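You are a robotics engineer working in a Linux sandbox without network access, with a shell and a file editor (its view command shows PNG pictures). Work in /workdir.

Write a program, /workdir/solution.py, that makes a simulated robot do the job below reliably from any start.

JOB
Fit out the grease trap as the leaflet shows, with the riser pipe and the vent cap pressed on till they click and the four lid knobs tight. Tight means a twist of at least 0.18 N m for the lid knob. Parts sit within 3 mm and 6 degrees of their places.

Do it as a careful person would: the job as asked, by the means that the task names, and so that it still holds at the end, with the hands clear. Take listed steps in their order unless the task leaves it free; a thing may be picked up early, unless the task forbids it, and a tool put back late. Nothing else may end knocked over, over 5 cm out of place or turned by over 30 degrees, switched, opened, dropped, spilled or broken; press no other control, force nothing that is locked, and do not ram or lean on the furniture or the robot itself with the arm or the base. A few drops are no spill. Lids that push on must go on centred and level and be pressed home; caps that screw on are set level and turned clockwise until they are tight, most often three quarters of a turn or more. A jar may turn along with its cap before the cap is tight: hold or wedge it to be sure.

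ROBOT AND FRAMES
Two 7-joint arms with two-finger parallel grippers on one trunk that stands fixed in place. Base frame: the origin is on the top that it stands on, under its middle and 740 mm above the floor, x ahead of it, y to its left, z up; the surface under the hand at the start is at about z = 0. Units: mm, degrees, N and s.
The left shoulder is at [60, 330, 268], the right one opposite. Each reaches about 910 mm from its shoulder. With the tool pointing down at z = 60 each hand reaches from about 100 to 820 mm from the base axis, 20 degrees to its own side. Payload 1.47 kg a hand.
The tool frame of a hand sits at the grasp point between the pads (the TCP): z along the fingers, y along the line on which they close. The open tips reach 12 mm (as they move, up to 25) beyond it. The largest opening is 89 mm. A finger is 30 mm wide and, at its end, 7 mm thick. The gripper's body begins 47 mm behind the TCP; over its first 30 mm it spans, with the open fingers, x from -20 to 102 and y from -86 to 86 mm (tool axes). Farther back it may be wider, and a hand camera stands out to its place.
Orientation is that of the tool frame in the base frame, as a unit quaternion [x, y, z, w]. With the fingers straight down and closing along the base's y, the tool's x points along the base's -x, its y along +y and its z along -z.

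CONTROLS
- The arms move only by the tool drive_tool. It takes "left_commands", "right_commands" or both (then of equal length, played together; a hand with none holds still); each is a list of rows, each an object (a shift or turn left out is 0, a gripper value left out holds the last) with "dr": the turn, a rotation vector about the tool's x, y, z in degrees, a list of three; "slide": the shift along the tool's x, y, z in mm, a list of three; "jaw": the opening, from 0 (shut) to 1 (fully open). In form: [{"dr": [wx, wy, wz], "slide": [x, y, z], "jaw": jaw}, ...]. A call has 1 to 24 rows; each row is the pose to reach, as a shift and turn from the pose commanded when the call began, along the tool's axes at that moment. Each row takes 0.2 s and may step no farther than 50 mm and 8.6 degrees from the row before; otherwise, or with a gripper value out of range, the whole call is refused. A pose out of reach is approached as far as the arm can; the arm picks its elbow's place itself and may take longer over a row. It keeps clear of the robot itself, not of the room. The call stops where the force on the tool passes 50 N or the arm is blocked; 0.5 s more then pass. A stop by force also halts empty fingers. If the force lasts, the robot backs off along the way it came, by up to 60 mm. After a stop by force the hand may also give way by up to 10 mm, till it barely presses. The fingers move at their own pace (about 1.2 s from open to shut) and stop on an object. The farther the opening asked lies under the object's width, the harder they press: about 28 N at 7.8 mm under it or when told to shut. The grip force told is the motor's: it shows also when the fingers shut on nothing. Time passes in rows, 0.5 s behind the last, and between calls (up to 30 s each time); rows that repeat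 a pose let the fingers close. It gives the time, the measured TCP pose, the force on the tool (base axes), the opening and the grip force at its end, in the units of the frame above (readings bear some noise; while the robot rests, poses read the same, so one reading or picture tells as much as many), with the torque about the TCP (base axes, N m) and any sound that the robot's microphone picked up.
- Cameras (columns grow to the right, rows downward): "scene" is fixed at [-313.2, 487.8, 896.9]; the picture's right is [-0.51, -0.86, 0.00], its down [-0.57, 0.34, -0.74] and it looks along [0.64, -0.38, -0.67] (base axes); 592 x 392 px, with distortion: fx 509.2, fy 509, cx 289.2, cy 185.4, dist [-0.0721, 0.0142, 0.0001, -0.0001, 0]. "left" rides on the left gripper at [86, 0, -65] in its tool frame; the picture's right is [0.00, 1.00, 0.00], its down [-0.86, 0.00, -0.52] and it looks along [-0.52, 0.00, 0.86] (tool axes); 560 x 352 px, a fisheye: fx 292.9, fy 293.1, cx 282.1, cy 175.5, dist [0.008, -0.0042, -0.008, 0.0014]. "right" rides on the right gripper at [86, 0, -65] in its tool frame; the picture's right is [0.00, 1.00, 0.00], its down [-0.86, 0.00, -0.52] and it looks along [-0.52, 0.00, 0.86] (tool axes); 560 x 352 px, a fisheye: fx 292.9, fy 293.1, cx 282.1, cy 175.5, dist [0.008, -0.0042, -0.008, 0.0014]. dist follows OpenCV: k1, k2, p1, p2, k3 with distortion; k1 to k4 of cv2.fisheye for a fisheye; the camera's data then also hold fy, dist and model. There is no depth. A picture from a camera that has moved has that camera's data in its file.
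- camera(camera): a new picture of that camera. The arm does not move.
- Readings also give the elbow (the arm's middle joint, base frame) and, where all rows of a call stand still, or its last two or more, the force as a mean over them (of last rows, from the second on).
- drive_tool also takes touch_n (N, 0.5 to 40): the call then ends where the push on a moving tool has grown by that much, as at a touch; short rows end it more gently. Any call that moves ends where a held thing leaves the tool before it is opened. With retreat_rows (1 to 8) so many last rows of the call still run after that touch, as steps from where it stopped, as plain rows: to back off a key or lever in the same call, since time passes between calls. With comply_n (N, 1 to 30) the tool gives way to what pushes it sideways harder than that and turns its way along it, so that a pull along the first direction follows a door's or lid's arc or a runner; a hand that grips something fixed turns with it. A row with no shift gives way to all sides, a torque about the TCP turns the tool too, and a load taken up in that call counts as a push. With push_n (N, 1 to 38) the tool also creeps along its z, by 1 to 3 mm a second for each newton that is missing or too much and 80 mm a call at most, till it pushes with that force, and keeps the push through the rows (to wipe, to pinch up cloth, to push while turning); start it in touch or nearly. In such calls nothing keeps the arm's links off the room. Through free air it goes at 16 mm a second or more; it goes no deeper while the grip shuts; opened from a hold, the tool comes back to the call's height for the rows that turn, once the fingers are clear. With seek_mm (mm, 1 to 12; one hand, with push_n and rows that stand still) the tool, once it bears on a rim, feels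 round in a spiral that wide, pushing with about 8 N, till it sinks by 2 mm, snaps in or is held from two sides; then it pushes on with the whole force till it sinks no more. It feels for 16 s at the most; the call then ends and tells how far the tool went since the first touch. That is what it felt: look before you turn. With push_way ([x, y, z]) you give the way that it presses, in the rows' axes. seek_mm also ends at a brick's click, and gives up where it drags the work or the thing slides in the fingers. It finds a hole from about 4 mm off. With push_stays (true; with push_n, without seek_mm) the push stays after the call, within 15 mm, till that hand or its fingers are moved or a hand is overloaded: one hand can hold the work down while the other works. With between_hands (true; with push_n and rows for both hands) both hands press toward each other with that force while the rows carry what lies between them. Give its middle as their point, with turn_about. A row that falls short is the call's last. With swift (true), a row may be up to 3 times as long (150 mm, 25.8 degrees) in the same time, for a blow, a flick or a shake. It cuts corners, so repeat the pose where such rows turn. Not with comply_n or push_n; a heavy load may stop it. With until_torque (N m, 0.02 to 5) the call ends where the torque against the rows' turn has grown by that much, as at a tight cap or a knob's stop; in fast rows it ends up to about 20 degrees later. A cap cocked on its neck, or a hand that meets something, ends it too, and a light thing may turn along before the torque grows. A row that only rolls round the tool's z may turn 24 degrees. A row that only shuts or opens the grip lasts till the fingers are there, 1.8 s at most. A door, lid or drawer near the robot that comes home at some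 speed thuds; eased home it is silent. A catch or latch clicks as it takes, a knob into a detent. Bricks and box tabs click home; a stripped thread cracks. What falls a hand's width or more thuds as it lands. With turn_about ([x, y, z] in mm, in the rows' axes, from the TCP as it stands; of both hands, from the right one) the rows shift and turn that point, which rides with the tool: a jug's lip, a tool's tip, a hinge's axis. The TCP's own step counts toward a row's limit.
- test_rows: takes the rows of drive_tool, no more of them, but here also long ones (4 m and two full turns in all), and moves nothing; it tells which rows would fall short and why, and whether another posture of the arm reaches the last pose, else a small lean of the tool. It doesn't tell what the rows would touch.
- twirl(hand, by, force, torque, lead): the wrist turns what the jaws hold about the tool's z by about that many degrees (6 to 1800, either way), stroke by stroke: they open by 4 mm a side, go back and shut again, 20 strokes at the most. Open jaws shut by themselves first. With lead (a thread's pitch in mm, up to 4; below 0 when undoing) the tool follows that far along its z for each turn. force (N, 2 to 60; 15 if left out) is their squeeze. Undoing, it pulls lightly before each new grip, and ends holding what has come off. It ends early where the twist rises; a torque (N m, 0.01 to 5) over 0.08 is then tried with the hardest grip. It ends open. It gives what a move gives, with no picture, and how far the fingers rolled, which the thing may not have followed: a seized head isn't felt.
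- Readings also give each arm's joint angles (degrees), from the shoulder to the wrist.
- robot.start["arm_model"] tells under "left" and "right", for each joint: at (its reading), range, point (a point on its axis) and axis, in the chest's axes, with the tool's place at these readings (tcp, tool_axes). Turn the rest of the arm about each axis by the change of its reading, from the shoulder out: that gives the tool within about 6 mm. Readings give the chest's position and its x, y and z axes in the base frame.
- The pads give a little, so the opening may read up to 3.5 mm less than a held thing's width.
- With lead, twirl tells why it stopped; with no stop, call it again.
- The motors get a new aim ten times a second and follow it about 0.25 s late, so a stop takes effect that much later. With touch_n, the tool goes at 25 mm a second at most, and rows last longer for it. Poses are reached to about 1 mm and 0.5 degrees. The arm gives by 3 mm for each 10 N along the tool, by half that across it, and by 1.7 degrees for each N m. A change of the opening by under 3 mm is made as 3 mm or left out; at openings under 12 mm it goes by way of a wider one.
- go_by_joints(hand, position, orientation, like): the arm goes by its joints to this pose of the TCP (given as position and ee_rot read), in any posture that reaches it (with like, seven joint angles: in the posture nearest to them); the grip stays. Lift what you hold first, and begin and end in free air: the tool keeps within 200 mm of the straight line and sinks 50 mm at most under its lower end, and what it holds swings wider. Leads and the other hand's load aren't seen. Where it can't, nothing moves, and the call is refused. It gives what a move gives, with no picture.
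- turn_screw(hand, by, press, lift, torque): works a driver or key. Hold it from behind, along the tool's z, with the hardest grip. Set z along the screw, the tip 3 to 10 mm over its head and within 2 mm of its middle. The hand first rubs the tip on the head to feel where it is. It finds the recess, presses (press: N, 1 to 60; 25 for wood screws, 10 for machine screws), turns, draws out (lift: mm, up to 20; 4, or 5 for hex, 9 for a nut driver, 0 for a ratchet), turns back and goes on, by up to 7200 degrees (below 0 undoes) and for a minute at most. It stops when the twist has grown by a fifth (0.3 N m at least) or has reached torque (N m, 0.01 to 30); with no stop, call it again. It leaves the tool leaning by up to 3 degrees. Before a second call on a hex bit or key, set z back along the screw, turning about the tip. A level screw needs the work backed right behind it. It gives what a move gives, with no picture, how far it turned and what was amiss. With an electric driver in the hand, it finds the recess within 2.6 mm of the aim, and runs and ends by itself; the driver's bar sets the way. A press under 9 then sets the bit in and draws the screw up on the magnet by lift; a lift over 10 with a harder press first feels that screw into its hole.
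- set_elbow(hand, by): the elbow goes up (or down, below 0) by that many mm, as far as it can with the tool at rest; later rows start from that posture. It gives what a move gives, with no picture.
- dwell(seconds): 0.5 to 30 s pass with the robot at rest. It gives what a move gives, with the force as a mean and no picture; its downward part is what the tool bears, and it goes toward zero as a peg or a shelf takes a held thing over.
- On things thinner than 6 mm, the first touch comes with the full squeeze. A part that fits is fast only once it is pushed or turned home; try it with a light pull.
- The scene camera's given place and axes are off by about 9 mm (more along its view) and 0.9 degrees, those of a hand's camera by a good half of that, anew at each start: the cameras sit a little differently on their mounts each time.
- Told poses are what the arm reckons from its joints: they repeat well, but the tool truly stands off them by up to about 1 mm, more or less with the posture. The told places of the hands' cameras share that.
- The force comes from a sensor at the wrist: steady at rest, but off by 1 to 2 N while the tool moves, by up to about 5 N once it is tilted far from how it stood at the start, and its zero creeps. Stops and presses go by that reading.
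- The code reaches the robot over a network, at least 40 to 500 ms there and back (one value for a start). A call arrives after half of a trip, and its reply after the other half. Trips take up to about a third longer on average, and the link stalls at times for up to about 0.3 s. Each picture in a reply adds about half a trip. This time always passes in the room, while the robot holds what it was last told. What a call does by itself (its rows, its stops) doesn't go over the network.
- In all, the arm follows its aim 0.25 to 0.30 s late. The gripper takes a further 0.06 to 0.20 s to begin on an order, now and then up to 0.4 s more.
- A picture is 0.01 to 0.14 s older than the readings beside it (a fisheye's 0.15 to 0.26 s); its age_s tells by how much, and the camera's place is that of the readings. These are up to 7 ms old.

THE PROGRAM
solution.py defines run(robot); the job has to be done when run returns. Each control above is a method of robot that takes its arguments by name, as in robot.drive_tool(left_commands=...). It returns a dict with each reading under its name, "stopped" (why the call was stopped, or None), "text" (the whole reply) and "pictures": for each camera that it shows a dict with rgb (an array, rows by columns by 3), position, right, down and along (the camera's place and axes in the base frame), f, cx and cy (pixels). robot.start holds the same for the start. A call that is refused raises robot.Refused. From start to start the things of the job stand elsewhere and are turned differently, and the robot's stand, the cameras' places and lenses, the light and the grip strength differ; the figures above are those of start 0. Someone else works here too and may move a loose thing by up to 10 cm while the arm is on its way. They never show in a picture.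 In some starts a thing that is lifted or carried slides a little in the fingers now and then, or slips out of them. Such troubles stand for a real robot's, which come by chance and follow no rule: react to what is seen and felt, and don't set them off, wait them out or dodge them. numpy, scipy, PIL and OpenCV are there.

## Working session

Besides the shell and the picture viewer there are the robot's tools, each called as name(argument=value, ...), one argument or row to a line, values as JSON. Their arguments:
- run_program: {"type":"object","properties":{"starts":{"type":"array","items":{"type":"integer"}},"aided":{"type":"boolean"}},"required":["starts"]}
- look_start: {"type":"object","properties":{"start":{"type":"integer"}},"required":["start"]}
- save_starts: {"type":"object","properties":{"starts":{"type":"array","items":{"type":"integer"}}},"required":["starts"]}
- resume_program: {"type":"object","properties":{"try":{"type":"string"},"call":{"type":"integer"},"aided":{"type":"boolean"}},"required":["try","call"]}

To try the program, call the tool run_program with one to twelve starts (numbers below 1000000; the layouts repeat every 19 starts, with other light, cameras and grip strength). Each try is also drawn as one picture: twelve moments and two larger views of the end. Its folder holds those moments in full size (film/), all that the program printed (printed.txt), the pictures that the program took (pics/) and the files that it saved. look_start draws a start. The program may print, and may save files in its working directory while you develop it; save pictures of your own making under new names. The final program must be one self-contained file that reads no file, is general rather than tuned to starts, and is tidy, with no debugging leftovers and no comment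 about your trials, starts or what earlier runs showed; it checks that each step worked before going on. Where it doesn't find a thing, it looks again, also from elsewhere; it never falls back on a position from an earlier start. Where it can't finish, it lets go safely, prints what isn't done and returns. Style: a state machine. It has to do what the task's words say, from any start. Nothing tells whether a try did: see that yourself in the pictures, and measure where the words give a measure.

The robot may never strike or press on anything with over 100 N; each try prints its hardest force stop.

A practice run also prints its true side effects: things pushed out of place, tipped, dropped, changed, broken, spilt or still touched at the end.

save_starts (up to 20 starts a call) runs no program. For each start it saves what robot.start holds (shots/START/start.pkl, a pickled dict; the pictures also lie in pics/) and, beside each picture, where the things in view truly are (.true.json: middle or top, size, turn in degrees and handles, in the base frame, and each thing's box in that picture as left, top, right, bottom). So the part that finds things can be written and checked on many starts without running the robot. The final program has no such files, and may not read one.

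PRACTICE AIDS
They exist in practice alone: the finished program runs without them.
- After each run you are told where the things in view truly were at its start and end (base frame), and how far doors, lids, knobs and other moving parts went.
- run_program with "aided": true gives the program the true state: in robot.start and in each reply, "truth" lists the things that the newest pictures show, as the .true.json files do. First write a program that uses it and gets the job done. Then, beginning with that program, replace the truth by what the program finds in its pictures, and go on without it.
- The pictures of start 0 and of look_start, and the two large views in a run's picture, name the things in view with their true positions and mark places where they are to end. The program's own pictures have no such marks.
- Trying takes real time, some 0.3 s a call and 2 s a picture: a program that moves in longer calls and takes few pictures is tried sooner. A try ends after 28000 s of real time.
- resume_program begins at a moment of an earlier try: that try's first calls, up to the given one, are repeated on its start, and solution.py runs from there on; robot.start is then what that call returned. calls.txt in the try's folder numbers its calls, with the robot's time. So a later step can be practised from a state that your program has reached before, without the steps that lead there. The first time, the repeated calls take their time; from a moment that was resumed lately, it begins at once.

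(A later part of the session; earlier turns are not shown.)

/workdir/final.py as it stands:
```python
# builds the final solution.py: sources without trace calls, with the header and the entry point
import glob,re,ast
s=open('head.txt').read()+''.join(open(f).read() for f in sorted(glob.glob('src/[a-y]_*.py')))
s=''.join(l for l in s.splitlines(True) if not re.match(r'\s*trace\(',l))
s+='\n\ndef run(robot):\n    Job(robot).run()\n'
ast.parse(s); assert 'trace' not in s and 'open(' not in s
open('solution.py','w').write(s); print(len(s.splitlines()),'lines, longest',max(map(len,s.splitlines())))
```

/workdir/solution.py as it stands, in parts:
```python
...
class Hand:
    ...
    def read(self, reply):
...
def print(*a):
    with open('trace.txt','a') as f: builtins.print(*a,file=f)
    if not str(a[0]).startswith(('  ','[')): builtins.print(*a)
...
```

```bash
cd /workdir && cat src/l_eyes.py
```

```text
# ---------------------------------------------------------------------------
# Looking
# ---------------------------------------------------------------------------

# Poses of the left hand (x, y, z, yaw, pitch) that show its half of the table; the right one mirrors them.
SURVEYS = (
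    [(300, 120, 380, 90, 0), (450, 0, 380, 180, 0), (470, 340, 380, 180, 0), (420, 680, 380, 200, 0),
     (280, 560, 380, 90, -15), (300, 480, 380, 270, -5), (330, 100, 380, 270, -15), (300, 200, 360, 35, -20)],
    [(260, -30, 320, 180, 0), (400, 60, 340, 300, -15), (520, 260, 340, 240, -15), (520, 520, 320, 150, -15),
     (330, 720, 320, 160, -10), (160, 680, 320, 260, 0), (360, 330, 320, 140, 0), (260, 140, 320, 140, 0)],
)
LEAST_SUPPORT, AMPLE_SUPPORT = 0.3, 0.5
FARTHER = 110.0                     # mm; how much farther off a hand looks for a thing that may be elsewhere


def colour_share(points, colour, views, others):
    """How much of what the views show at the points has the colour."""
    shares = []
    for view in views:
        seen = points[view.sees(points, others)]
        if len(seen):
            shares.append(sample(view.share(colour), view.project(seen)[None])[0])
    return float(np.concatenate(shares).mean()) if shares else 0.0


def colour_match(thing, T, views, others):
    """How well the views bear out the thing's colour at T; the lid has to show its dark handle too."""
    share = colour_share(apply(T, thing.model.paint), thing.colour, views, others)
    if thing.name == "lid":
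        share *= ramp(colour_share(apply(T, HANDLE.skin(6)), "dark", views, others), 0.1, 0.35)
    return share


def distance(thing, a, b):
    """How far the thing's farthest point lies apart in two poses, its symmetry aside."""
    if thing.name in ROUND_PARTS:
        ends = [(0, 0, 0), 2 * thing.model.middle]
        return float(np.linalg.norm(apply(a, ends) - apply(b, ends), axis=1).max())
    count = PARTS[thing.name].symmetry if thing.name in PARTS else 1
    return float(min(np.linalg.norm(apply(a @ turn(z=360 * k / count), thing.model.skin) - apply(b, thing.model.skin), axis=1).max()
                     for k in range(count)))


class Eyes:
    def __init__(self, mover):
        self.mover, self.planner, self.hands = mover, mover.planner, mover.hands
        self.scene = self.planner.scene
        self.surveys = 0

    @property
    def free_hands(self):
        return [hand for hand in self.hands if not hand.load]

    def survey(self):
        """Pictures of the whole table, from other places than the last time."""
        views = []
        for hand in sorted(self.free_hands, key=lambda hand: hand.parked):
            for x, y, z, yaw, pitch in SURVEYS[self.surveys % len(SURVEYS)]:
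                tool = tool_pose((x, y * hand.arm.side, z), yaw * hand.arm.side, pitch)
                try:
                    for posture in hand.arm.postures(tool)[:1]:
                        self.mover.go(hand, tool, posture)
                        hand.open_to(FULL_OPENING)
                        views.append(hand.look())
                except NoWay as why:
                    print(f"A view was left out: {why}")
        self.surveys += 1
        return views

    def settle(self, thing, guesses, views):
        """The best fit that one of the guesses leads to, and its support; it rests as guessed unless the views object."""
        others = self.scene.solids([thing])
        views = best_views(thing.model, guesses[0], views, others, 6)
        if not views:
            return guesses[0], 0.0
        fits = match(thing.model, guesses, views, others, PLANAR)
        if thing.name in PARTS:
            guesses = [T for T, _ in fits[:2]]
            if thing.name in ROUND_PARTS and LEAST_SUPPORT < fits[0][1] < 0.7:
                middle = pose(apply(guesses[0], thing.model.middle))
                guesses += [middle @ turn(*axis) @ inv(middle) @ guesses[0] for axis in ring(20, 0, count=8)[:, :3]]
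            loose = match(thing.model, guesses, views, others, FREE)[0]
            depth = self.scene.depth(thing, loose[0])
            if loose[1] > fits[0][1] + 0.1 and depth < MOST_DEPTH:
                return raised(loose[0], depth), loose[1]
        return fits[0]

    def candidates(self, thing, views, masks, region, count):
        """Poses that the thing may have in the views, as (worth, support, pose), the likeliest first."""
        found = []
        for sign in SIGNS[thing.name]:
            for score, place in spot(sign, views, masks, BOARD_TOP / 2 * (thing.name in PARTS), region, count):
                ground = self.scene.ground(place[:3, 3]) * (thing.name in PARTS)
                place = raised(place, ground - place[2, 3])
                T, support = self.settle(thing, [place @ attitude for attitude in sign.attitudes], views)
                found.append((score * support, support, T))
        return sorted(found, key=lambda candidate: -candidate[0])

    def tumbled(self, thing, views, region):
        """The like for a thing that may lean or lie any way; it is found by its colour in space."""
        others, found = self.scene.solids([thing]), []
        for cloud in colour_clouds("dark", views, others, region, 8) if thing.name == "lid" else ():
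            for T, support in match(thing.model, handle_poses(cloud), views, others, TUMBLING)[:1]:
                found.append((0.6 * support * colour_match(thing, T, views, others), support, T))
        for cloud in colour_clouds(thing.colour, views, others, region, 2) if thing.colour in VIVID else ():
            guesses = tumbled_poses(thing.model, cloud, views, others)
            for T, support in match(thing.model, guesses, views, others, TUMBLING)[:1]:
                found.append((0.6 * support * colour_match(thing, T, views, others), support - 0.08, T))
                centre = cloud.mean(axis=0)
                place = flat(*centre[:2], self.scene.ground(centre), bearing(T))
                T, support = self.settle(thing, [place @ P for sign in SIGNS[thing.name] for P in sign.attitudes], views)
                found.append((0.6 * support * colour_match(thing, T, views, others), support, T))
        return found

    def in_trap(self, thing, views):
        """The like for a small, dull thing that has fallen into the tank or onto its lid; it is found by its edges."""
        tank, model, others = self.scene.tank, thing.model, self.scene.solids([thing])
        ground = tank.pose @ shift(z=FLOOR if tank.name == "tank" else RIM + LID_THICKNESS)
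        shifts = plane_grid(0, 4, (-132, 133), (-92, 93)).reshape(-1, 3) @ ground[:3, :3].T
        shifts = shifts[np.min([solid.distance(ground[:3, 3] + shifts + 16 * UP) for solid in others], axis=0) > 10]
        poses = sweep(model, [ground @ T for T in round_attitudes(thing.name, 36)], shifts, views, others)
        poses += [T @ upside_down(2 * model.middle[2]) for T in poses if abs(tilt(T) - 55) > 5]
        return [(0.5 * support * ramp(self.exposure(thing, T, views), 0, 1.5), support - 0.15, T)
                for T, support in match(model, poses, views, others, PLANAR)]

    def exposure(self, thing, T, views):
        """How many edges the views together would show of the thing at T, as a share of all its edges."""
        others = self.scene.solids([thing])
        return sum(len(thing.model.outline(T, view, others)) for view in views) / len(thing.model.edges)

    def take_stock(self):
        """Surveys the table, calibrates the cameras and notes where everything seems to be."""
        views = self.survey()
        for hand in self.hands:
            own = [view for view in views if view.camera is hand.camera]
            if len(own) < 4:
                raise Setback(f"the {hand.name} camera has too few views")
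            calibrate(hand.camera, own)
        self.scene.map_table(views)
        masks = [view.clear_pixels(STAND) for view in views]
        for name, count in STOCK.items():
            things = self.scene.named(name)
            found = self.candidates(things[0], views, masks, self.scene.table, 2 * count)
            if count > 1:           # chance likenesses hold in few views
                found.sort(key=lambda candidate: -candidate[0] * min(self.exposure(things[0], candidate[2], views), 4))
            for thing, (worth, support, T) in zip(things, found):
                trace('stock', thing, (round(worth, 2), round(support, 2)), T=T)
                if worth > 0.1:
                    self.note(thing, T, best_views(thing.model, T, views, self.scene.solids(), 6))
                    masks = [mask * view.clear_pixels(thing.solids) for mask, view in zip(masks, views)]
        self.scene.racks = [box(10, 54, (0, 25)).moved(thing.pose) for thing in self.scene.things
                            if thing.name in SLOT_X and thing.pose is not None]

    def look_at(self, thing, count=2, farther=0.0):
        views = []
        for _ in range(4):
            hand, vantages = self.planner.vantages(thing, self.free_hands, count - len(views), farther)
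            try:
                for tool, posture in vantages:
                    self.mover.go(hand, tool, posture)
                    if farther:
                        hand.open_to(FULL_OPENING)
                    views.append(hand.look())
                break
            except NoWay as why:
                print(f"A view was left out: {why}")
        return views

    def inspect(self, thing):
        """Looks closely where the thing is thought to be, and around; tells whether it was found."""
        farther = FARTHER * thing.lost
        for _ in range(3):
            views = self.look_at(thing, 2 + bool(farther), farther)
            T = self.find_in(thing, views, 150 + farther) if views else None
            if T is None and views and farther and self.review(self.scene.neighbours(thing), views):
                T = self.find_in(thing, views, 150 + farther)       # it may lie where it has knocked another part away
            if T is None:
                if farther:
                    return False
                farther = FARTHER
                continue
            before = thing.centre
            self.note(thing, T, views)
            if farther:
                self.review(self.scene.neighbours(thing), views)
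            if np.linalg.norm(thing.centre - before) < 35 and not farther:
                break
            farther = 0.0
        return True

    def review(self, things, views):
        """Notes where things now lie that the views show to have been disturbed; tells whether there were any."""
        disturbed = False
        for thing in things:
            if self.show(thing, views) and self.refit(thing, views, 2 * SLIGHTLY) is None:
                T = self.find_in(thing, views, 130)
                if T is not None:
                    self.note(thing, T, views)
                    disturbed = True
        return disturbed

    def find_in(self, thing, views, radius):
        """The thing's pose in the views, within radius of where it is thought to be, or None."""
        others = self.scene.solids([thing])
        masks = [view.clear_pixels(others) for view in views]
        near = np.linalg.norm(plane_grid(0, CELL)[..., :2] - thing.centre[:2], axis=-1) < radius
        found = self.candidates(thing, views, masks, self.scene.table & near, 2)
        guesses = [thing.pose]
        if thing.lost and thing.name in PARTS and self.scene.tank.pose is not None:
            guesses += [self.scene.tank.pose @ raised(seat, height) for seat in self.scene.free_seats(thing)
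                        for height in (0, thing.part.slack)]
        for guess in guesses:
            T, support = self.settle(thing, [guess], views)
            found.append((0.6 * support * colour_match(thing, T, views, others), support, T))
        if thing.lost and thing.name in ("riser", "knob") and self.scene.tank.pose is not None:
            found += self.in_trap(thing, views)
        if thing.lost or max(support for _, support, _ in found) < AMPLE_SUPPORT:
            found += self.tumbled(thing, views, self.scene.table & near)
        trace('inspect', thing, [(round(w, 2), round(s, 2)) for w, s, _ in found], T=max(found, key=lambda candidate: candidate[0])[2])
        found = [(support * self.credit(thing, T, views), T) for worth, support, T in found
                 if worth > 0.15 and support > LEAST_SUPPORT]
        return max(found, key=lambda fit: fit[0])[1] if found else None

    def credit(self, thing, T, views):
        """Less than 1 for a pose that leaves no room, lies far from the last one, leaves colour unexplained or is little seen."""
        way = np.linalg.norm(apply(T, thing.model.middle) - thing.centre) * (not thing.lost)
        spill = overflow(thing.model, T, views) if thing.name == "basket" else 0.0
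        return ((1 if self.scene.admits(thing, T) else 0.7) * (1 - 0.25 * ramp(way, 20, 80)) * (1 - 0.5 * ramp(spill, 0.02, 0.1))
                * ramp(self.exposure(thing, T, views) / len(views), -0.1, 0.4))

    def search(self, thing):
        """Looks over the whole table for the thing, and closely at each likely place."""
        for _ in SURVEYS:
            views = self.survey()
            others = self.scene.solids([thing])
            masks = [view.clear_pixels(others) for view in views]
            places = [T for worth, _, T in self.candidates(thing, views, masks, self.scene.table, 4)[:4] if worth > 0.06]
            if thing.colour in VIVID:
                clouds = colour_clouds(thing.colour, views, others, self.scene.table, 2)
                places[1:1] = [pose(cloud.mean(axis=0) - thing.model.middle) for cloud in clouds]
            for T in places:
                thing.pose, thing.certainty, thing.lost = T, 0.0, True
                if self.inspect(thing):
                    return True
        thing.pose = None
        return False

    def note(self, thing, T, views):
        """Takes a fitted pose into the scene; the views also tell which way round the thing lies."""
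        if thing.name == "riser" or thing.model.marks:
            others = self.scene.solids([thing])
            if thing.name == "riser":
                axis, reversal, evidence = 2, upside_down(52), socket_evidence(T, views, others)
            else:
                axis, reversal, evidence = 0, HALF_TURN, mark_evidence(thing.model, T, views, others)
            agreement = 0.0 if thing.pose is None else T[:3, axis] @ thing.pose[:3, axis]
            certainty = min(thing.certainty, 4) * np.sign(agreement) * (abs(agreement) > 0.8) + evidence
            T, thing.certainty = T @ reversal if certainty < 0 else T, abs(certainty)
            trace('way', thing, (round(evidence, 1), round(thing.certainty, 1)), T=T)
        self.scene.put(thing, T)
        thing.lost = False

    def refit(self, thing, views, freedom):
        """The thing's pose refined in the views, or None where they don't show it there."""
        others = self.scene.solids([thing])
        T, support = fit_pose(thing.model, thing.pose, views, freedom, (8, 5, 3, 2, 2), others)
        colour = colour_match(thing, T, views, others)
        trace('refit', thing, (round(support, 2), round(colour, 2), round(distance(thing, T, thing.pose), 1)), T=T)
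        least = LEAST_SUPPORT * (0.6 if thing.colour == "black" else 1)     # black on black shows few edges
        return T if support > least and support * colour > 0.17 else None

    def show(self, thing, views):
        """Whether the views take in enough of the thing's edges to go by."""
        return sum(len(thing.model.outline(thing.pose, view, self.scene.solids([thing]))) for view in views) >= 30

    def confirm(self, thing, view):
        """The thing's pose as a last look before the grip gives it, or None where it has gone."""
        if not self.show(thing, [view]):
            return thing.pose
        stands = tilt(thing.pose) < 5 and thing.name in ROUND_PARTS
        T = self.refit(thing, [view], SLIDE if stands else 3 * SLIGHTLY)
        if T is None and thing.colour == "black" and colour_match(thing, thing.pose, [view], self.scene.solids([thing])) > 0.65:
            return thing.pose
        return T

    def refit_tank(self, views):
        """Refines the tank's pose, if the views show it from above."""
        tank, views = self.scene.tank, [view for view in views if view.eye[2, 3] > RIM + 20]
        if not self.show(tank, views):
            return
        T = self.refit(tank, views, SLIGHTLY)
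        if T is None:
            raise TankMoved("the tank is no longer where it was")
        self.scene.put(tank, T)

    def refit_load(self, hand, view):
        """Measures how the load sits in the fingers, where it may have slid down or swung."""
        bare = View(view.camera, view.rgb, view.tool, view.opening)
        model, held = hand.load.model, view.tool @ hand.load_pose
        spin = 0 if model.name in ROUND_PARTS else 1
        pads, others = view.tool @ shift(z=12), self.scene.solids([hand.load])

        def best(guesses, freedom):
            fits = [fit_pose(model, T, [bare], freedom, (7, 4, 2.5, 2), others, view.tool[:3, :3]) for T in guesses]
            fits = [(T, support - 0.005 * np.linalg.norm(apply(T - held, model.middle))) for T, support in fits]
            return max(fits, key=lambda fit: fit[1])

        slid = best([raised(held, -drop) for drop in (0, 4, 8, 12, 16)], (1.5, 1, 5, 0, 0, spin))
        swung = best([pads @ turn(y=angle) @ inv(pads) @ slid[0] for angle in (0, -4, 4, -9, 9, -16, 16)], (5, 1, 5, spin, 5, spin))
        T, support = swung if swung[1] > slid[1] + 0.09 else slid
        trace('load', hand.load, [(round(s, 2), (np.r_[(inv(view.tool) @ P @ pose(hand.load.model.middle))[:3, 3] - (hand.load_pose @ pose(hand.load.model.middle))[:3, 3], rotvec(inv(view.tool) @ P @ inv(hand.load_pose))]).round(1).tolist()) for P, s in (slid, swung)], T=T)
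        if support > LEAST_SUPPORT:
            hand.load_pose = inv(view.tool) @ T
```

```bash
cd /workdir && cat src/m_job.py
```

```text
# ---------------------------------------------------------------------------
# The job, as a state machine
# ---------------------------------------------------------------------------

ORDER = ("riser", "inlet baffle", "outlet baffle", "basket", "lid", "knob", "cap")
TOUCH = 4.0                         # N
SNUG, FIRM = 0.3, 0.42              # N m; well over the twist asked for, since the wrist's reading is jumpy
MOST_SETBACKS, MOST_PLANS = 10, 16  # for one part


class State(Enum):
    SURVEY = auto()
    CHOOSE = auto()
    LOCATE = auto()
    PLAN = auto()
    DRAG = auto()
    PICK = auto()
    SET_DOWN = auto()
    INSERT = auto()
    PRESS = auto()
    SCREW = auto()
    VERIFY = auto()
    RECOVER = auto()
    FINISH = auto()
    END = auto()


class Job:
    """Each state is a method of the same name that gives the next state."""

    def __init__(self, robot):
        self.robot = robot
        self.scene = Scene()
        self.hands = [Hand(robot, name) for name in HANDS]
        self.planner = Planner(self.scene, self.hands)
        self.mover = Mover(self.planner)
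        self.eyes = Eyes(self.mover)
        self.state = State.SURVEY
        self.thing = None           # the part at work
        self.transfer = self.nudge = None
        self.setbacks = self.plans = 0
        self.doubts = 0             # how many setbacks there were since it was last located
        self.tank_moved = False
        self.clicks = 0             # how many had been heard when it was picked up

    @property
    def clicked(self):
        return sum(hand.clicks for hand in self.hands) > self.clicks

    def run(self):
        while self.state is not State.END:
            trace('state', self)
            try:
                self.state = getattr(self, self.state.name.lower())()
            except (Setback, self.robot.Refused) as why:
                print(f"Setback in {self.state.name}: {why}")
                self.setbacks += 4 if isinstance(why, Bump) else 1
                self.tank_moved |= isinstance(why, TankMoved)
                self.state = State.RECOVER if self.setbacks <= MOST_SETBACKS else State.FINISH

    def survey(self):
        self.eyes.take_stock()
        for thing in self.scene.things:
            if thing.pose is None and thing.name != "knob":
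                self.eyes.search(thing)
        return State.CHOOSE

    def choose(self):
        self.setbacks = self.plans = 0
        self.planner.refused.clear()
        self.planner.strokes.clear()
        to_do = [thing for name in ORDER for thing in self.scene.named(name) if not thing.done]
        if not to_do:
            return State.FINISH
        self.thing = min((thing for thing in to_do if thing.name == to_do[0].name), key=lambda thing: thing.pose is None)
        return State.LOCATE

    def locate(self):
        thing, tank = self.thing, self.scene.tank
        if tank.pose is None:
            self.find(tank)
        self.find(thing)
        if thing.name == "lid" and thing.centre[2] < RIM:
            self.find(tank)         # once the lid is in the hand, it hides the tank
        thing.seat, self.doubts = self.scene.seat_under(thing), 0
        return State.PLAN if thing.seat is None else self.after_seating()

    def find(self, thing):
        if not (thing.pose is not None and self.eyes.inspect(thing)) and not self.eyes.search(thing):
            self.setbacks += 2
            raise Setback(f"the {thing.name} is nowhere to be seen")

    def plan(self):
        self.plans += 1
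        if self.plans > MOST_PLANS:
            return State.FINISH
        thing, planner = self.thing, self.planner
        self.transfer = planner.next_transfer(thing) or self.make_room(planner.next_transfer)
        if self.transfer is None and (thing.name in ROUND_PARTS or tilt(thing.pose) > 10 or thing.centre[2] > RIM):
            self.nudge = planner.nudge(thing)
            if self.nudge:
                return State.DRAG
            self.transfer = self.make_room(planner.nudge)
        if self.transfer is None:
            planner.refused.clear()
            raise Setback(f"no hand can take the {thing.name} as it lies")
        trace('plan', self.transfer)
        return State.PICK

    def make_room(self, plan_for):
        """A transfer that takes a loose part out of the way of the one at work, or None."""
        other = self.planner.in_the_way(self.thing, plan_for)
        if other is None:
            return None
        if not self.eyes.inspect(other):
            other.pose = None
            raise Setback(f"the {other.name} is no longer where it was")
        return self.planner.aside(other, {}, away_from=self.thing)

    def drag(self):
        """Draws a fallen part out of a corner in which no grip can be had."""
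        thing, (hand, reach, way) = self.thing, self.nudge
        trace('drag', hand, (reach.tool[:3, 3], round(180 - tilt(reach.tool)), way))
        self.mover.go(hand, reach.above, reach.posture)
        self.planner.strokes.append((thing.centre, way))
        hand.open_to(0)
        self.lower(hand, raised(reach.tool, 15))
        hand.move(raised(reach.tool, -40), 5, touch_n=TOUCH)
        if hand.stopped:
            hand.push_down(8, 3)
            hand.push_down(8, 15, way)
        trace('dragged', hand, (hand.tool[:3, 3], hand.force, hand.stopped))
        thing.pose, thing.lost = pose(way) @ thing.pose, True
        self.withdraw(hand)
        return State.LOCATE

    def pick(self):
        thing, hand, grip, reach = self.transfer.thing, self.transfer.hand, self.transfer.grip, self.transfer.pick
        self.planner.refused.append((hand, reach.above))
        self.mover.go(hand, reach.above, reach.posture)
        hand.open_to(reach.opening)
        top = apply(thing.pose, thing.model.skin)[:, 2].max()
        hover = max(15, top + 18 - apply(backed(reach.tool), (0, 0, tip_depth(reach.opening)))[2])
        self.lower(hand, raised(backed(reach.tool), hover))
        view = hand.look()
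        T = self.eyes.confirm(thing, view)
        if T is None:
            raise Setback(f"the {thing.name} is no longer where it was")
        tool = T @ inv(thing.pose) @ reach.tool
        self.eyes.note(thing, T, [view])
        if distance(thing, thing.pose, reach.tool @ inv(grip.tool)) > 7:
            raise Setback(f"the {thing.name} lies otherwise than planned for")
        hand.move(raised(backed(tool), hover))
        for goal in (backed(tool), tool):
            if not hand.is_at(goal) and not hand.move(goal, 10, touch_n=TOUCH) and not hand.is_at(goal):
                self.withdraw(hand)
                thing.lost = True
                raise Setback(f"the hand met something above the {thing.name}")
        hand.open_to(0)
        trace('gripped', hand, hand.opening)
        if abs(hand.opening - grip.width) > 4.5:
            hand.open_to(reach.opening)
            self.withdraw(hand)
            raise Setback(f"the fingers did not get the {thing.name} properly")
        hand.load, hand.load_pose = thing, inv(grip.tool)
        thing.seat, self.clicks = None, sum(hand.clicks for hand in self.hands)
        way = self.planner.way_out(hand)
        steps = [3 * UP, way, 27 * UP] if is_cramped(tool) else [10 * UP, way, 20 * UP] if way.any() else [30 * UP]
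        if not all(hand.move(pose(step) @ hand.aim, 8, touch_n=18) for step in steps):
            self.check_load(hand)
            hand.move(tool, 10, touch_n=TOUCH)
            self.let_go(hand, reach.opening)
            raise Setback(f"the {thing.name} does not come up freely")
        self.planner.refused.pop()
        self.lift(hand)
        return State.SET_DOWN if self.transfer.seat is None else State.INSERT

    def lift(self, hand):
        try:
            hand.rise()
        finally:
            self.check_load(hand)

    def lower(self, hand, goal):
        """Goes down to a pose in free air, ready to stop at a touch."""
        if not hand.move(goal, 20, touch_n=TOUCH + 2):
            self.check_load(hand)
            raise Setback(f"the {hand.name} hand was stopped on its way down: {hand.stopped}")

    def check_load(self, hand):
        """Notes the loss of a thing that has slipped out of the fingers."""
        if hand.load and hand.opening < self.transfer.grip.width - 6:
            thing = hand.load
            thing.pose, thing.certainty, thing.lost = self.scene.landing(thing, hand.tool @ hand.load_pose), 0.0, True
            hand.load = None
            raise Setback(f"the {thing.name} slipped out of the fingers")

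    def look_at_load(self, hand):
        view = hand.look()
        self.check_load(hand)
        self.eyes.refit_load(hand, view)
        return View(view.camera, view.rgb, view.tool, view.opening, hand.load_solids)

    def let_go(self, hand, opening):
        hand.load.pose, hand.load = hand.tool @ hand.load_pose, None
        hand.open_to(opening)
        self.withdraw(hand)

    @staticmethod
    def withdraw(hand):
        if not hand.is_at(backed(hand.aim)):
            hand.move(backed(hand.aim), 10)
        hand.move(raised(hand.aim, 30), 10)
        hand.rise()

    def set_down(self):
        hand, reach = self.transfer.hand, self.transfer.place
        self.mover.go(hand, reach.above, reach.posture)
        self.look_at_load(hand)
        tool = self.transfer.goal @ inv(hand.load_pose)
        self.lower(hand, raised(tool, 25))
        hand.move(raised(tool, -5), 2, touch_n=2.5)
        self.check_load(hand)
        trace('set down', hand, (hand.tool[2, 3] - tool[2, 3]).round(1))
        self.let_go(hand, reach.opening + 4)
        return State.LOCATE

    def insert(self):
        thing, hand, reach = self.thing, self.transfer.hand, self.transfer.place
        tank, slack, entry = self.scene.tank, thing.part.slack, thing.part.entry - self.transfer.release
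        seat = raised(self.transfer.seat, self.transfer.release)
        seat = seat @ turn(z=bearing(inv(tank.pose @ seat) @ self.transfer.goal))

        def aim():
            """The tool's pose with the load in its seat, as a fresh look gives it."""
            view = self.look_at_load(hand)
            if thing.name != "lid":
                self.eyes.refit_tank([view])
            return tank.pose @ seat @ inv(hand.load_pose)

        def short():
            return hand.tool[2, 3] - tool[2, 3]

        def feel_down():
            hand.move(raised(tool, -3), 5, touch_n=TOUCH)
            self.check_load(hand)
            trace('inserted', hand, (short().round(1), hand.force))

        self.mover.go(hand, reach.above, reach.posture)
        tool = aim()
        hand.move(raised(tool, max(short(), entry + 12)))
        self.lower(hand, raised(tool, entry + 12))
        tool = aim()
        hand.move(raised(tool, entry + 5), 5, touch_n=TOUCH)
        feel_down()
        if short() > slack:
            tool = aim()
        if short() > max(slack, entry - 4):
            hand.move(raised(hand.aim, 5), 5)
            hand.move(raised(tool, entry + 4), 5, touch_n=TOUCH)
            feel_down()
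        if short() > max(slack, entry - 4):
            hand.push_down(8, 3, seek_mm=4)
            trace('sought', hand, (short().round(1), hand.force))
        before = [np.inf, np.inf]
        while slack < short() < min(entry - 2, before[-2] - 5):
            before.append(short())
            hand.push_down(10, 15, comply_n=3)
            trace('eased', hand, (short().round(1), hand.force))
        self.check_load(hand)
        if short() > slack:
            thing.certainty = 0.0
            raise Setback(f"the {thing.name} did not go in")
        if thing.name == "riser":
            hand.push_down(12)
            trace('pushed', hand, short().round(1))
        thing.seat = self.transfer.seat
        self.let_go(hand, reach.opening)
        return self.after_seating()

    def after_seating(self):
        return {"riser": State.PRESS, "cap": State.PRESS, "knob": State.SCREW}.get(self.thing.name, State.VERIFY)

    def come_down_on(self, thing, height, openings):
        """Brings a hand to hover over a seated part; gives the hand and the pose with the tips at that height on it."""
        tank = self.scene.tank
        thing.pose = tank.pose @ thing.seat
        hand, reach = self.planner.from_above(thing, (0, 0, height), openings)
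        if hand is None:
            raise Setback(f"no hand can get at the {thing.name} from above")
        self.mover.go(hand, reach.above, reach.posture)
        hand.open_to(openings[0])
        self.lower(hand, raised(reach.tool, 2 * thing.model.middle[2] - height + thing.part.slack + 14))
        view = hand.look()
        self.eyes.refit_tank([view])
        seated = thing.pose
        fits = []
        for rise in np.arange(0, thing.part.slack + 1, 4):
            thing.pose = raised(seated, rise)
            fits.append(self.eyes.refit(thing, [view], (2, 2, 5, 0, 0, 0)))
        thing.pose = seated
        if all(T is None or np.linalg.norm(T[:2, 3] - seated[:2, 3]) > 5 for T in fits):
            thing.seat = None
            raise Setback(f"the {thing.name} is not in its place")
        tool = pose(apply(seated, (0, 0, height + tip_depth(openings[1]))), reach.tool[:3, :3])
        hand.move(raised(tool, hand.aim[2, 3] - tool[2, 3]))
        return hand, tool

    def press(self):
        thing = self.thing
        opening = 25 if thing.name == "riser" else 0
        hand, tool = self.come_down_on(thing, 2 * thing.model.middle[2], (opening, opening))
        hand.move(raised(tool, -4), 5, touch_n=TOUCH)
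        trace('press touch', hand, (hand.tool[2, 3] - tool[2, 3]).round(1))
        for force in (14, 24, 32, 38, 42, 46):
            if force <= 38:
                hand.push_down(force, 6)
            else:
                hand.drive([{"slide": [0, 0, 1.2]}] * 4)
            trace('press', hand, (force, (hand.tool[2, 3] - tool[2, 3]).round(1), self.clicked, hand.force, hand.opening))
            if self.clicked or hand.stopped:
                break
        hand.move(raised(hand.tool, 25), 5)
        hand.rise()
        if not self.clicked:
            raise Setback(f"the {thing.name} did not click")
        return State.VERIFY

    def screw(self):
        thing = self.thing
        hand, tool = self.come_down_on(thing, 7, (44, 27))
        for _ in range(6):
            self.lower(hand, raised(hand.aim, tool[2, 3] + 3 - hand.aim[2, 3]))
            tight = hand.twirl(by=1800, force=20, torque=SNUG, lead=1.0)
            if hand.stopped:
                break
        trace('twirl', hand, (tight, (hand.tool[2, 3] - tool[2, 3]).round(1), hand.joints[6]))
        if tight:
            holds = [hand.twirl(by=45, force=20, torque=FIRM) for _ in range(2)]
            trace('twirl', hand, holds)
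            tight = holds[-1] or hand.twirl(by=30, force=20, torque=SNUG)
        trace('twist', hand)
        hand.open_to(44)
        self.withdraw(hand)
        if not tight:
            self.planner.refused.append((hand, hand.arrival))
            raise Setback("the knob is not tight")
        return State.VERIFY

    def verify(self):
        thing, tank = self.thing, self.scene.tank
        self.scene.put(tank, tank.pose)
        views = self.eyes.look_at(thing, 2 + bool(self.doubts))
        if thing.name != "lid":
            self.eyes.refit_tank(views)
        T = self.eyes.refit(thing, views, FREE)
        if T is None or not self.sits_right(T, views):
            raise Setback(f"the {thing.name} is not seen to sit right")
        thing.done = True
        if thing.name == "lid":
            self.scene.close_tank()
        return State.CHOOSE

    def sits_right(self, T, views):
        model = self.thing.model
        off = apply(T, model.middle) - self.thing.centre
        trace('verify', self.thing, (off, round(tilt(T), 1), round(mark_evidence(model, T, views, ()), 1)))
        return np.linalg.norm(off[:2]) < 5 and -5 < off[2] < 2.8 and tilt(T) < 7 and mark_evidence(model, T, views, ()) > -1

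    def recover(self):
        for hand in self.hands:
            self.lift(hand)
        if self.thing is None:
            return State.SURVEY
        if self.tank_moved:
            self.find(self.scene.tank)
            self.tank_moved = False
        if any(hand.load for hand in self.hands):
            to_seat = self.transfer.thing is self.thing and self.setbacks % 3 != 0
            self.transfer = self.planner.onward(self.transfer, to_seat) or self.transfer
            trace('plan', self.transfer)
            return State.SET_DOWN if self.transfer.seat is None else State.INSERT
        self.doubts += 1
        if self.thing.seat is not None:
            if self.doubts <= 1 + (self.thing.name in ROUND_PARTS):
                return self.after_seating()
            self.thing.seat, self.thing.certainty = None, 0.0
        self.thing.lost = True
        return State.LOCATE

    def finish(self):
        for hand, step in itertools.product(self.hands, (self.put_aside, self.put_straight_down, self.mover.park)):
            try:
                step(hand)
            except (Setback, self.robot.Refused) as why:
                print(f"Setback in {self.state.name}: {why}")
        undone = [thing.name for name in ORDER for thing in self.scene.named(name) if not thing.done]
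        print("Not done: " + ", ".join(undone) if undone else "The grease trap is fitted out.")
        return State.END

    def put_aside(self, hand):
        plan = hand.load and self.planner.onward(self.transfer, to_seat=False)
        if plan:
            self.transfer = plan
            self.set_down()

    def put_straight_down(self, hand):
        if hand.load:
            hand.move(raised(hand.aim, -lowest(hand.aim, hand.skin(16))), 15, touch_n=TOUCH)
            self.let_go(hand, hand.opening + 12)
```

```bash
cd /workdir && cp -r src src_bak_0615 && python3 final.py && cat head.txt && python3 - <<'E'
import ast,re
s=open('solution.py').read()
t=ast.parse(s)
names=set()
for n in ast.walk(t):
    if isinstance(n,(ast.FunctionDef,ast.ClassDef)): names.add(n.name)
for n in t.body:
    if isinstance(n,ast.Assign):
        for x in ast.walk(n.targets[0]):
            if isinstance(x,ast.Name): names.add(x.id)
    if isinstance(n,(ast.Import,ast.ImportFrom)):
        for a in n.names: names.add((a.asname or a.name).split('.')[0])
for n in sorted(names):
    c=len(re.findall(r'\b'+n+r'\b',s))
    if c<2: print('unused',n)
# unused locals
for f in ast.walk(t):
    if isinstance(f,ast.FunctionDef):
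        st={x.id for x in ast.walk(f) if isinstance(x,ast.Name) and isinstance(x.ctx,ast.Store)}
        ld={x.id for x in ast.walk(f) if isinstance(x,ast.Name) and isinstance(x.ctx,ast.Load)}
        ar={a.arg for a in f.args.args}
        u=(st|ar)-ld-{'_','self'}
        if u: print(f.name,u)
E
grep -n "print(" solution.py
```

```text
2042:                    print(f"A view was left out: {why}")
2142:                print(f"A view was left out: {why}")
2330:                print(f"Setback in {self.state.name}: {why}")
2671:                print(f"Setback in {self.state.name}: {why}")
2673:        print("Not done: " + ", ".join(undone) if undone else "The grease trap is fitted out.")
2710:def print(*a):
2711:    with open('trace.txt','a') as f: builtins.print(*a,file=f)
2712:    if not str(a[0]).startswith(('  ','[')): builtins.print(*a)
2723:        print('[%d t%.0f cpu%.0f] %s %s'%(calls,_last('time_s'),time.process_time(),who.state.name,who.thing.name if who.thing else ''))
2732:        p=who; print('   plan',p.thing.name,p.hand.name,'lean',p.grip.lean,'w',p.grip.width,'cost %.1f (%.1f %.1f)'%(p.cost,p.pick.cost,p.place.cost),'op',p.pick.opening,p.place.opening,'seat+%d'%p.release if p.seat is not None else 'spot',p.goal[:3,3].round(),'tilt %d'%tilt(p.goal)); return
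2749:    print('   %d'%calls,tag,who.name,str(info).replace('np.float64',''),extra)
2781:    except Exception: traceback.print_exc(); print(traceback.format_exc())Traceback (most recent call last):
  File "/workdir/final.py", line 6, in <module>
    ast.parse(s); assert 'trace' not in s and 'open(' not in s
                         ^^^^^^^^^^^^^^^^^^^^^^^^^^^^^^^^^^^^^
AssertionError
```

run_program(
  starts=[208,209,210,211,212,213,214,215,216,217,218,219],
)

```text
start 208: the program ran to its end; ended at 2399 s after 821 calls; force stops 0; side effects: none; picture: runs/051_start208/film.png
truly, at the start (base frame, mm): grease trap tank middle [335.0, -160.0, 67.0], turned -90.0 degrees; inlet baffle middle [396.0, 245.0, 59.0], turned -78.0 degrees; outlet baffle middle [407.0, 196.0, 57.0], turned -78.0 degrees; strainer basket middle [430.0, 109.0, 59.0], turned -78.0 degrees; trap lid middle [345.0, -491.0, 38.0], turned 109.0 degrees; riser pipe middle [249.0, 52.0, 27.0], turned 151.0 degrees; lid knob middle [126.0, -2.0, 10.0], turned -157.0 degrees; lid knob middle [271.0, 196.0, 18.0], turned -34.0 degrees; lid knob middle [429.0, 378.0, 10.0], turned -48.0 degrees; lid knob middle [243.0, 250.0, 18.0], turned 100.0 degrees; vent cap middle [321.0, 106.0, 18.0], turned 126.0 degrees; trap parts board middle [355.0, 150.0, 17.0], turned -78.0 degrees; leaflet middle [603.0, -160.0, 133.0], turned -90.0 degrees
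truly, at the end (base frame, mm): grease trap tank middle [335.0, -160.0, 67.0], turned -90.0 degrees; trap lid middle [335.0, -159.0, 138.0], turned -90.0 degrees; lid knob middle [126.0, -2.0, 10.0], turned -157.0 degrees; lid knob middle [272.0, 196.0, 18.0], turned -34.0 degrees; lid knob middle [429.0, 378.0, 10.0], turned -48.0 degrees; lid knob middle [421.0, -61.0, 131.0], turned 130.0 degrees; vent cap middle [347.0, -177.0, 131.0], turned 68.0 degrees
truly, parts that move: snapper wheel stem slides from 0 (shut) to 4 (open) mm: -0 at the start, -0 to -0 on the way, -0 at the end; snapper scoring wheel turns from 0 (shut) to 360 (open) degrees: 0 at the start, 0 to 0 on the way, 0 at the end; snapper scoring carriage slides from 0 (shut) to 270 (open) mm: 0 at the start, 0 to 0 on the way, 0 at the end; tile snapper lever turns from 0 (shut) to 55 (open) degrees: -0 at the start, -0 to -0 on the way, -0 at the end
DROPPED riser share 0.61 [334. 129. 196.]
Setback in SET_DOWN: dropped on purpose
Setback in RECOVER: the riser slipped out of the fingers
DONE riser [] setbacks 2 plans 3
DONE inlet baffle [] setbacks 0 plans 1
DROPPED outlet baffle share 0.97 [ 335. -211.  292.]
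Setback in INSERT: dropped on purpose
Setback in RECOVER: the outlet baffle slipped out of the fingers
DONE outlet baffle [] setbacks 2 plans 2
DONE basket [] setbacks 0 plans 1
DONE lid [] setbacks 0 plans 1
DROPPED knob share 0.13 [268. 117. 240.]
Setback in INSERT: dropped on purpose
Setback in RECOVER: the knob slipped out of the fingers
Setback in SCREW: the knob is not in its place
Setback in PICK: there is no clear way for the left hand
Setback in PICK: the knob slipped out of the fingers
Setback in PICK: the knob is no longer where it was
Setback in PICK: the left hand was stopped on its way down: the pose is out of reach
Setback in SCREW: the knob is not tight
Setback in SCREW: the knob is not tight
Setback in SCREW: the right hand was stopped on its way down: stopped in row 1 (right hand): the force on the tool changed by as much as was asked; the commanded pose now lies on the row's line, as far along as the tool got
Setback in SCREW: the knob is not tight
GAVE UP knob []
DONE knob [] setbacks 11 plans 8
DROPPED cap share 0.65 [ 358. -223.  234.]
Setback in INSERT: dropped on purpose
Setback in RECOVER: the cap slipped out of the fingers
Setback in PLAN: no hand can take the cap as it lies
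Setback in PLAN: no hand can take the cap as it lies
Setback in PLAN: no hand can take the cap as it lies
Setback in PLAN: no hand can take the cap as it lies
Setback in PLAN: no hand can take the cap as it lies
Setback in PLAN: no hand can take the cap as it lies
Setback in PLAN: no hand can take the cap as it lies
Setback in PLAN: no hand can take the cap as it lies
Setback in PLAN: no hand can take the cap as it lies
GAVE UP cap []
DONE cap [] setbacks 11 plans 10
The grease trap is fitted out.

start 209: the program ran to its end; ended at 1506 s after 670 calls; force stops 0; side effects: none; picture: runs/051_start209/film.png
truly, at the start (base frame, mm): grease trap tank middle [335.0, -60.0, 67.0], turned -90.0 degrees; inlet baffle middle [397.0, 345.0, 59.0], turned -78.0 degrees; outlet baffle middle [407.0, 296.0, 57.0], turned -78.0 degrees; strainer basket middle [431.0, 209.0, 59.0], turned -78.0 degrees; trap lid middle [319.0, -395.0, 38.0], turned -132.0 degrees; riser pipe middle [317.0, 165.0, 34.0], turned -78.0 degrees; lid knob middle [512.0, 418.0, 10.0], turned 38.0 degrees; lid knob middle [237.0, 443.0, 10.0], turned -21.0 degrees; lid knob middle [199.0, 313.0, 18.0], turned -61.0 degrees; lid knob middle [467.0, 80.0, 10.0], turned 60.0 degrees; vent cap middle [305.0, 221.0, 18.0], turned 53.0 degrees; leaflet middle [603.0, -60.0, 133.0], turned -90.0 degrees; trap parts board middle [356.0, 250.0, 17.0], turned -78.0 degrees
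truly, at the end (base frame, mm): grease trap tank middle [335.0, -60.0, 67.0], turned -90.0 degrees; trap lid middle [336.0, -60.0, 138.0], turned -90.0 degrees; lid knob middle [420.0, 40.0, 131.0], turned 128.0 degrees; lid knob middle [199.0, 313.0, 18.0], turned -61.0 degrees; lid knob middle [467.0, 80.0, 10.0], turned 60.0 degrees; vent cap middle [336.0, -150.0, 134.0], turned -72.0 degrees
truly, parts that move: tile snapper lever turns from 0 (shut) to 55 (open) degrees: -0 at the start, -0 to -0 on the way, -0 at the end; green trial tile slides from 0 (shut) to 4 (open) mm: 0 at the start, 0 to 0 on the way, 0 at the end; snapper wheel stem slides from 0 (shut) to 4 (open) mm: -0 at the start, -0 to -0 on the way, -0 at the end; snapper scoring wheel turns from 0 (shut) to 360 (open) degrees: -0 at the start, -0 to -0 on the way, -0 at the end; snapper scoring carriage slides from 0 (shut) to 270 (open) mm: 0 at the start, 0 to 0 on the way, 0 at the end
DROPPED riser share 1.04 [ 334. -150.  229.]
Setback in INSERT: dropped on purpose
Setback in RECOVER: the riser slipped out of the fingers
Setback in PRESS: the riser is not in its place
Setback in PRESS: the riser is not in its place
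Setback in PRESS: the riser is not in its place
Setback in PRESS: the riser is not in its place
Setback in PRESS: the riser is not in its place
Setback in PRESS: the riser is not in its place
Setback in PRESS: the riser is not in its place
Setback in PRESS: the riser is not in its place
Setback in PRESS: the riser is not in its place
GAVE UP riser []
DONE riser [] setbacks 11 plans 1
DROPPED inlet baffle share 0.14 [426. 203. 286.]
Setback in INSERT: dropped on purpose
Setback in RECOVER: the inlet baffle slipped out of the fingers
DONE inlet baffle [] setbacks 2 plans 2
DONE outlet baffle [] setbacks 0 plans 1
DONE basket [] setbacks 0 plans 1
DONE lid [] setbacks 0 plans 1
DROPPED knob share 0.35 [491. 201. 248.]
Setback in INSERT: dropped on purpose
Setback in RECOVER: the knob slipped out of the fingers
DONE knob [] setbacks 2 plans 3
DROPPED cap share 0.26 [373.  38. 237.]
Setback in INSERT: dropped on purpose
Setback in RECOVER: the cap slipped out of the fingers
DONE cap [] setbacks 2 plans 3
The grease trap is fitted out.

start 210: the program ran to its end; ended at 2961 s after 1586 calls; force stops 0; side effects: trap riser on the floor; trap knob1 on the floor; picture: runs/051_start210/film.png
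truly, at the start (base frame, mm): grease trap tank middle [335.0, 240.0, 67.0], turned -90.0 degrees; inlet baffle middle [397.0, 645.0, 59.0], turned -78.0 degrees; outlet baffle middle [407.0, 596.0, 57.0], turned -78.0 degrees; strainer basket middle [431.0, 509.0, 59.0], turned -78.0 degrees; trap lid middle [286.0, -107.0, 38.0], turned -24.0 degrees; riser pipe middle [257.0, 762.0, 19.0], turned 91.0 degrees; lid knob middle [36.0, 551.0, 10.0], turned 61.0 degrees; lid knob middle [154.0, 724.0, 10.0], turned 64.0 degrees; lid knob middle [274.0, 499.0, 18.0], turned -71.0 degrees; lid knob middle [287.0, 701.0, 10.0], turned -167.0 degrees; vent cap middle [281.0, 570.0, 18.0], turned -93.0 degrees; trap lid board middle [344.0, -72.0, 9.0], turned -85.0 degrees; leaflet middle [613.0, 207.0, 133.0], turned -91.0 degrees
truly, at the end (base frame, mm): grease trap tank middle [335.0, 240.0, 67.0], turned -90.0 degrees; trap lid middle [336.0, 239.0, 138.0], turned -90.0 degrees; lid knob middle [154.0, 724.0, 10.0], turned 64.0 degrees; lid knob middle [274.0, 499.0, 18.0], turned -71.0 degrees; lid knob middle [287.0, 701.0, 10.0], turned -167.0 degrees; vent cap middle [336.0, 149.0, 134.0], turned -62.0 degrees
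truly, parts that move: cream trial tile slides from 0 (shut) to 4 (open) mm: 0 at the start, 0 to 0 on the way, 0 at the end; green trial tile slides from 0 (shut) to 4 (open) mm: 0 at the start, 0 to 0 on the way, 0 at the end; tile snapper lever turns from 0 (shut) to 55 (open) degrees: -0 at the start, -0 to -0 on the way, -0 at the end; snapper wheel stem slides from 0 (shut) to 4 (open) mm: -0 at the start, -0 to -0 on the way, -0 at the end; snapper scoring carriage slides from 0 (shut) to 270 (open) mm: 0 at the start, 0 to 0 on the way, 0 at the end; snapper scoring wheel turns from 0 (shut) to 360 (open) degrees: 0 at the start, 0 to 0 on the way, 0 at the end
DROPPED riser share 0.79 [147. 727. 227.]
Setback in SET_DOWN: dropped on purpose
Setback in RECOVER: the riser slipped out of the fingers
Setback in LOCATE: the riser is nowhere to be seen
A view was left out: there is no clear way for the left hand
A view was left out: there is no clear way for the left hand
A view was left out: there is no clear way for the right hand
A view was left out: there is no clear way for the right hand
Setback in LOCATE: the riser is nowhere to be seen
A view was left out: there is no clear way for the left hand
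A view was left out: there is no clear way for the left hand
Setback in LOCATE: the riser is nowhere to be seen
GAVE UP riser []
DONE riser [] setbacks 11 plans 1
DROPPED inlet baffle share 0.52 [395. 359. 299.]
Setback in INSERT: dropped on purpose
Setback in RECOVER: the inlet baffle slipped out of the fingers
DONE inlet baffle [] setbacks 2 plans 3
DONE outlet baffle [] setbacks 0 plans 1
DONE basket [] setbacks 0 plans 1
DONE lid [] setbacks 0 plans 1
DROPPED knob share 0.15 [229. 570. 232.]
Setback in INSERT: dropped on purpose
Setback in RECOVER: the knob slipped out of the fingers
Setback in PLAN: no hand can take the knob as it lies
Setback in PLAN: no hand can take the knob as it lies
Setback in PLAN: no hand can take the knob as it lies
Setback in PLAN: no hand can take the knob as it lies
Setback in PLAN: no hand can take the knob as it lies
Setback in PLAN: no hand can take the knob as it lies
Setback in PLAN: no hand can take the knob as it lies
Setback in PLAN: no hand can take the knob as it lies
Setback in PLAN: no hand can take the knob as it lies
GAVE UP knob []
DONE knob [] setbacks 11 plans 10
DROPPED cap share 0.31 [394. 368. 215.]
Setback in INSERT: dropped on purpose
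Setback in RECOVER: the cap slipped out of the fingers
DONE cap [] setbacks 2 plans 2
The grease trap is fitted out.

start 211: the program ran to its end; ended at 1498 s after 581 calls; force stops 0; side effects: none; picture: runs/051_start211/film.png
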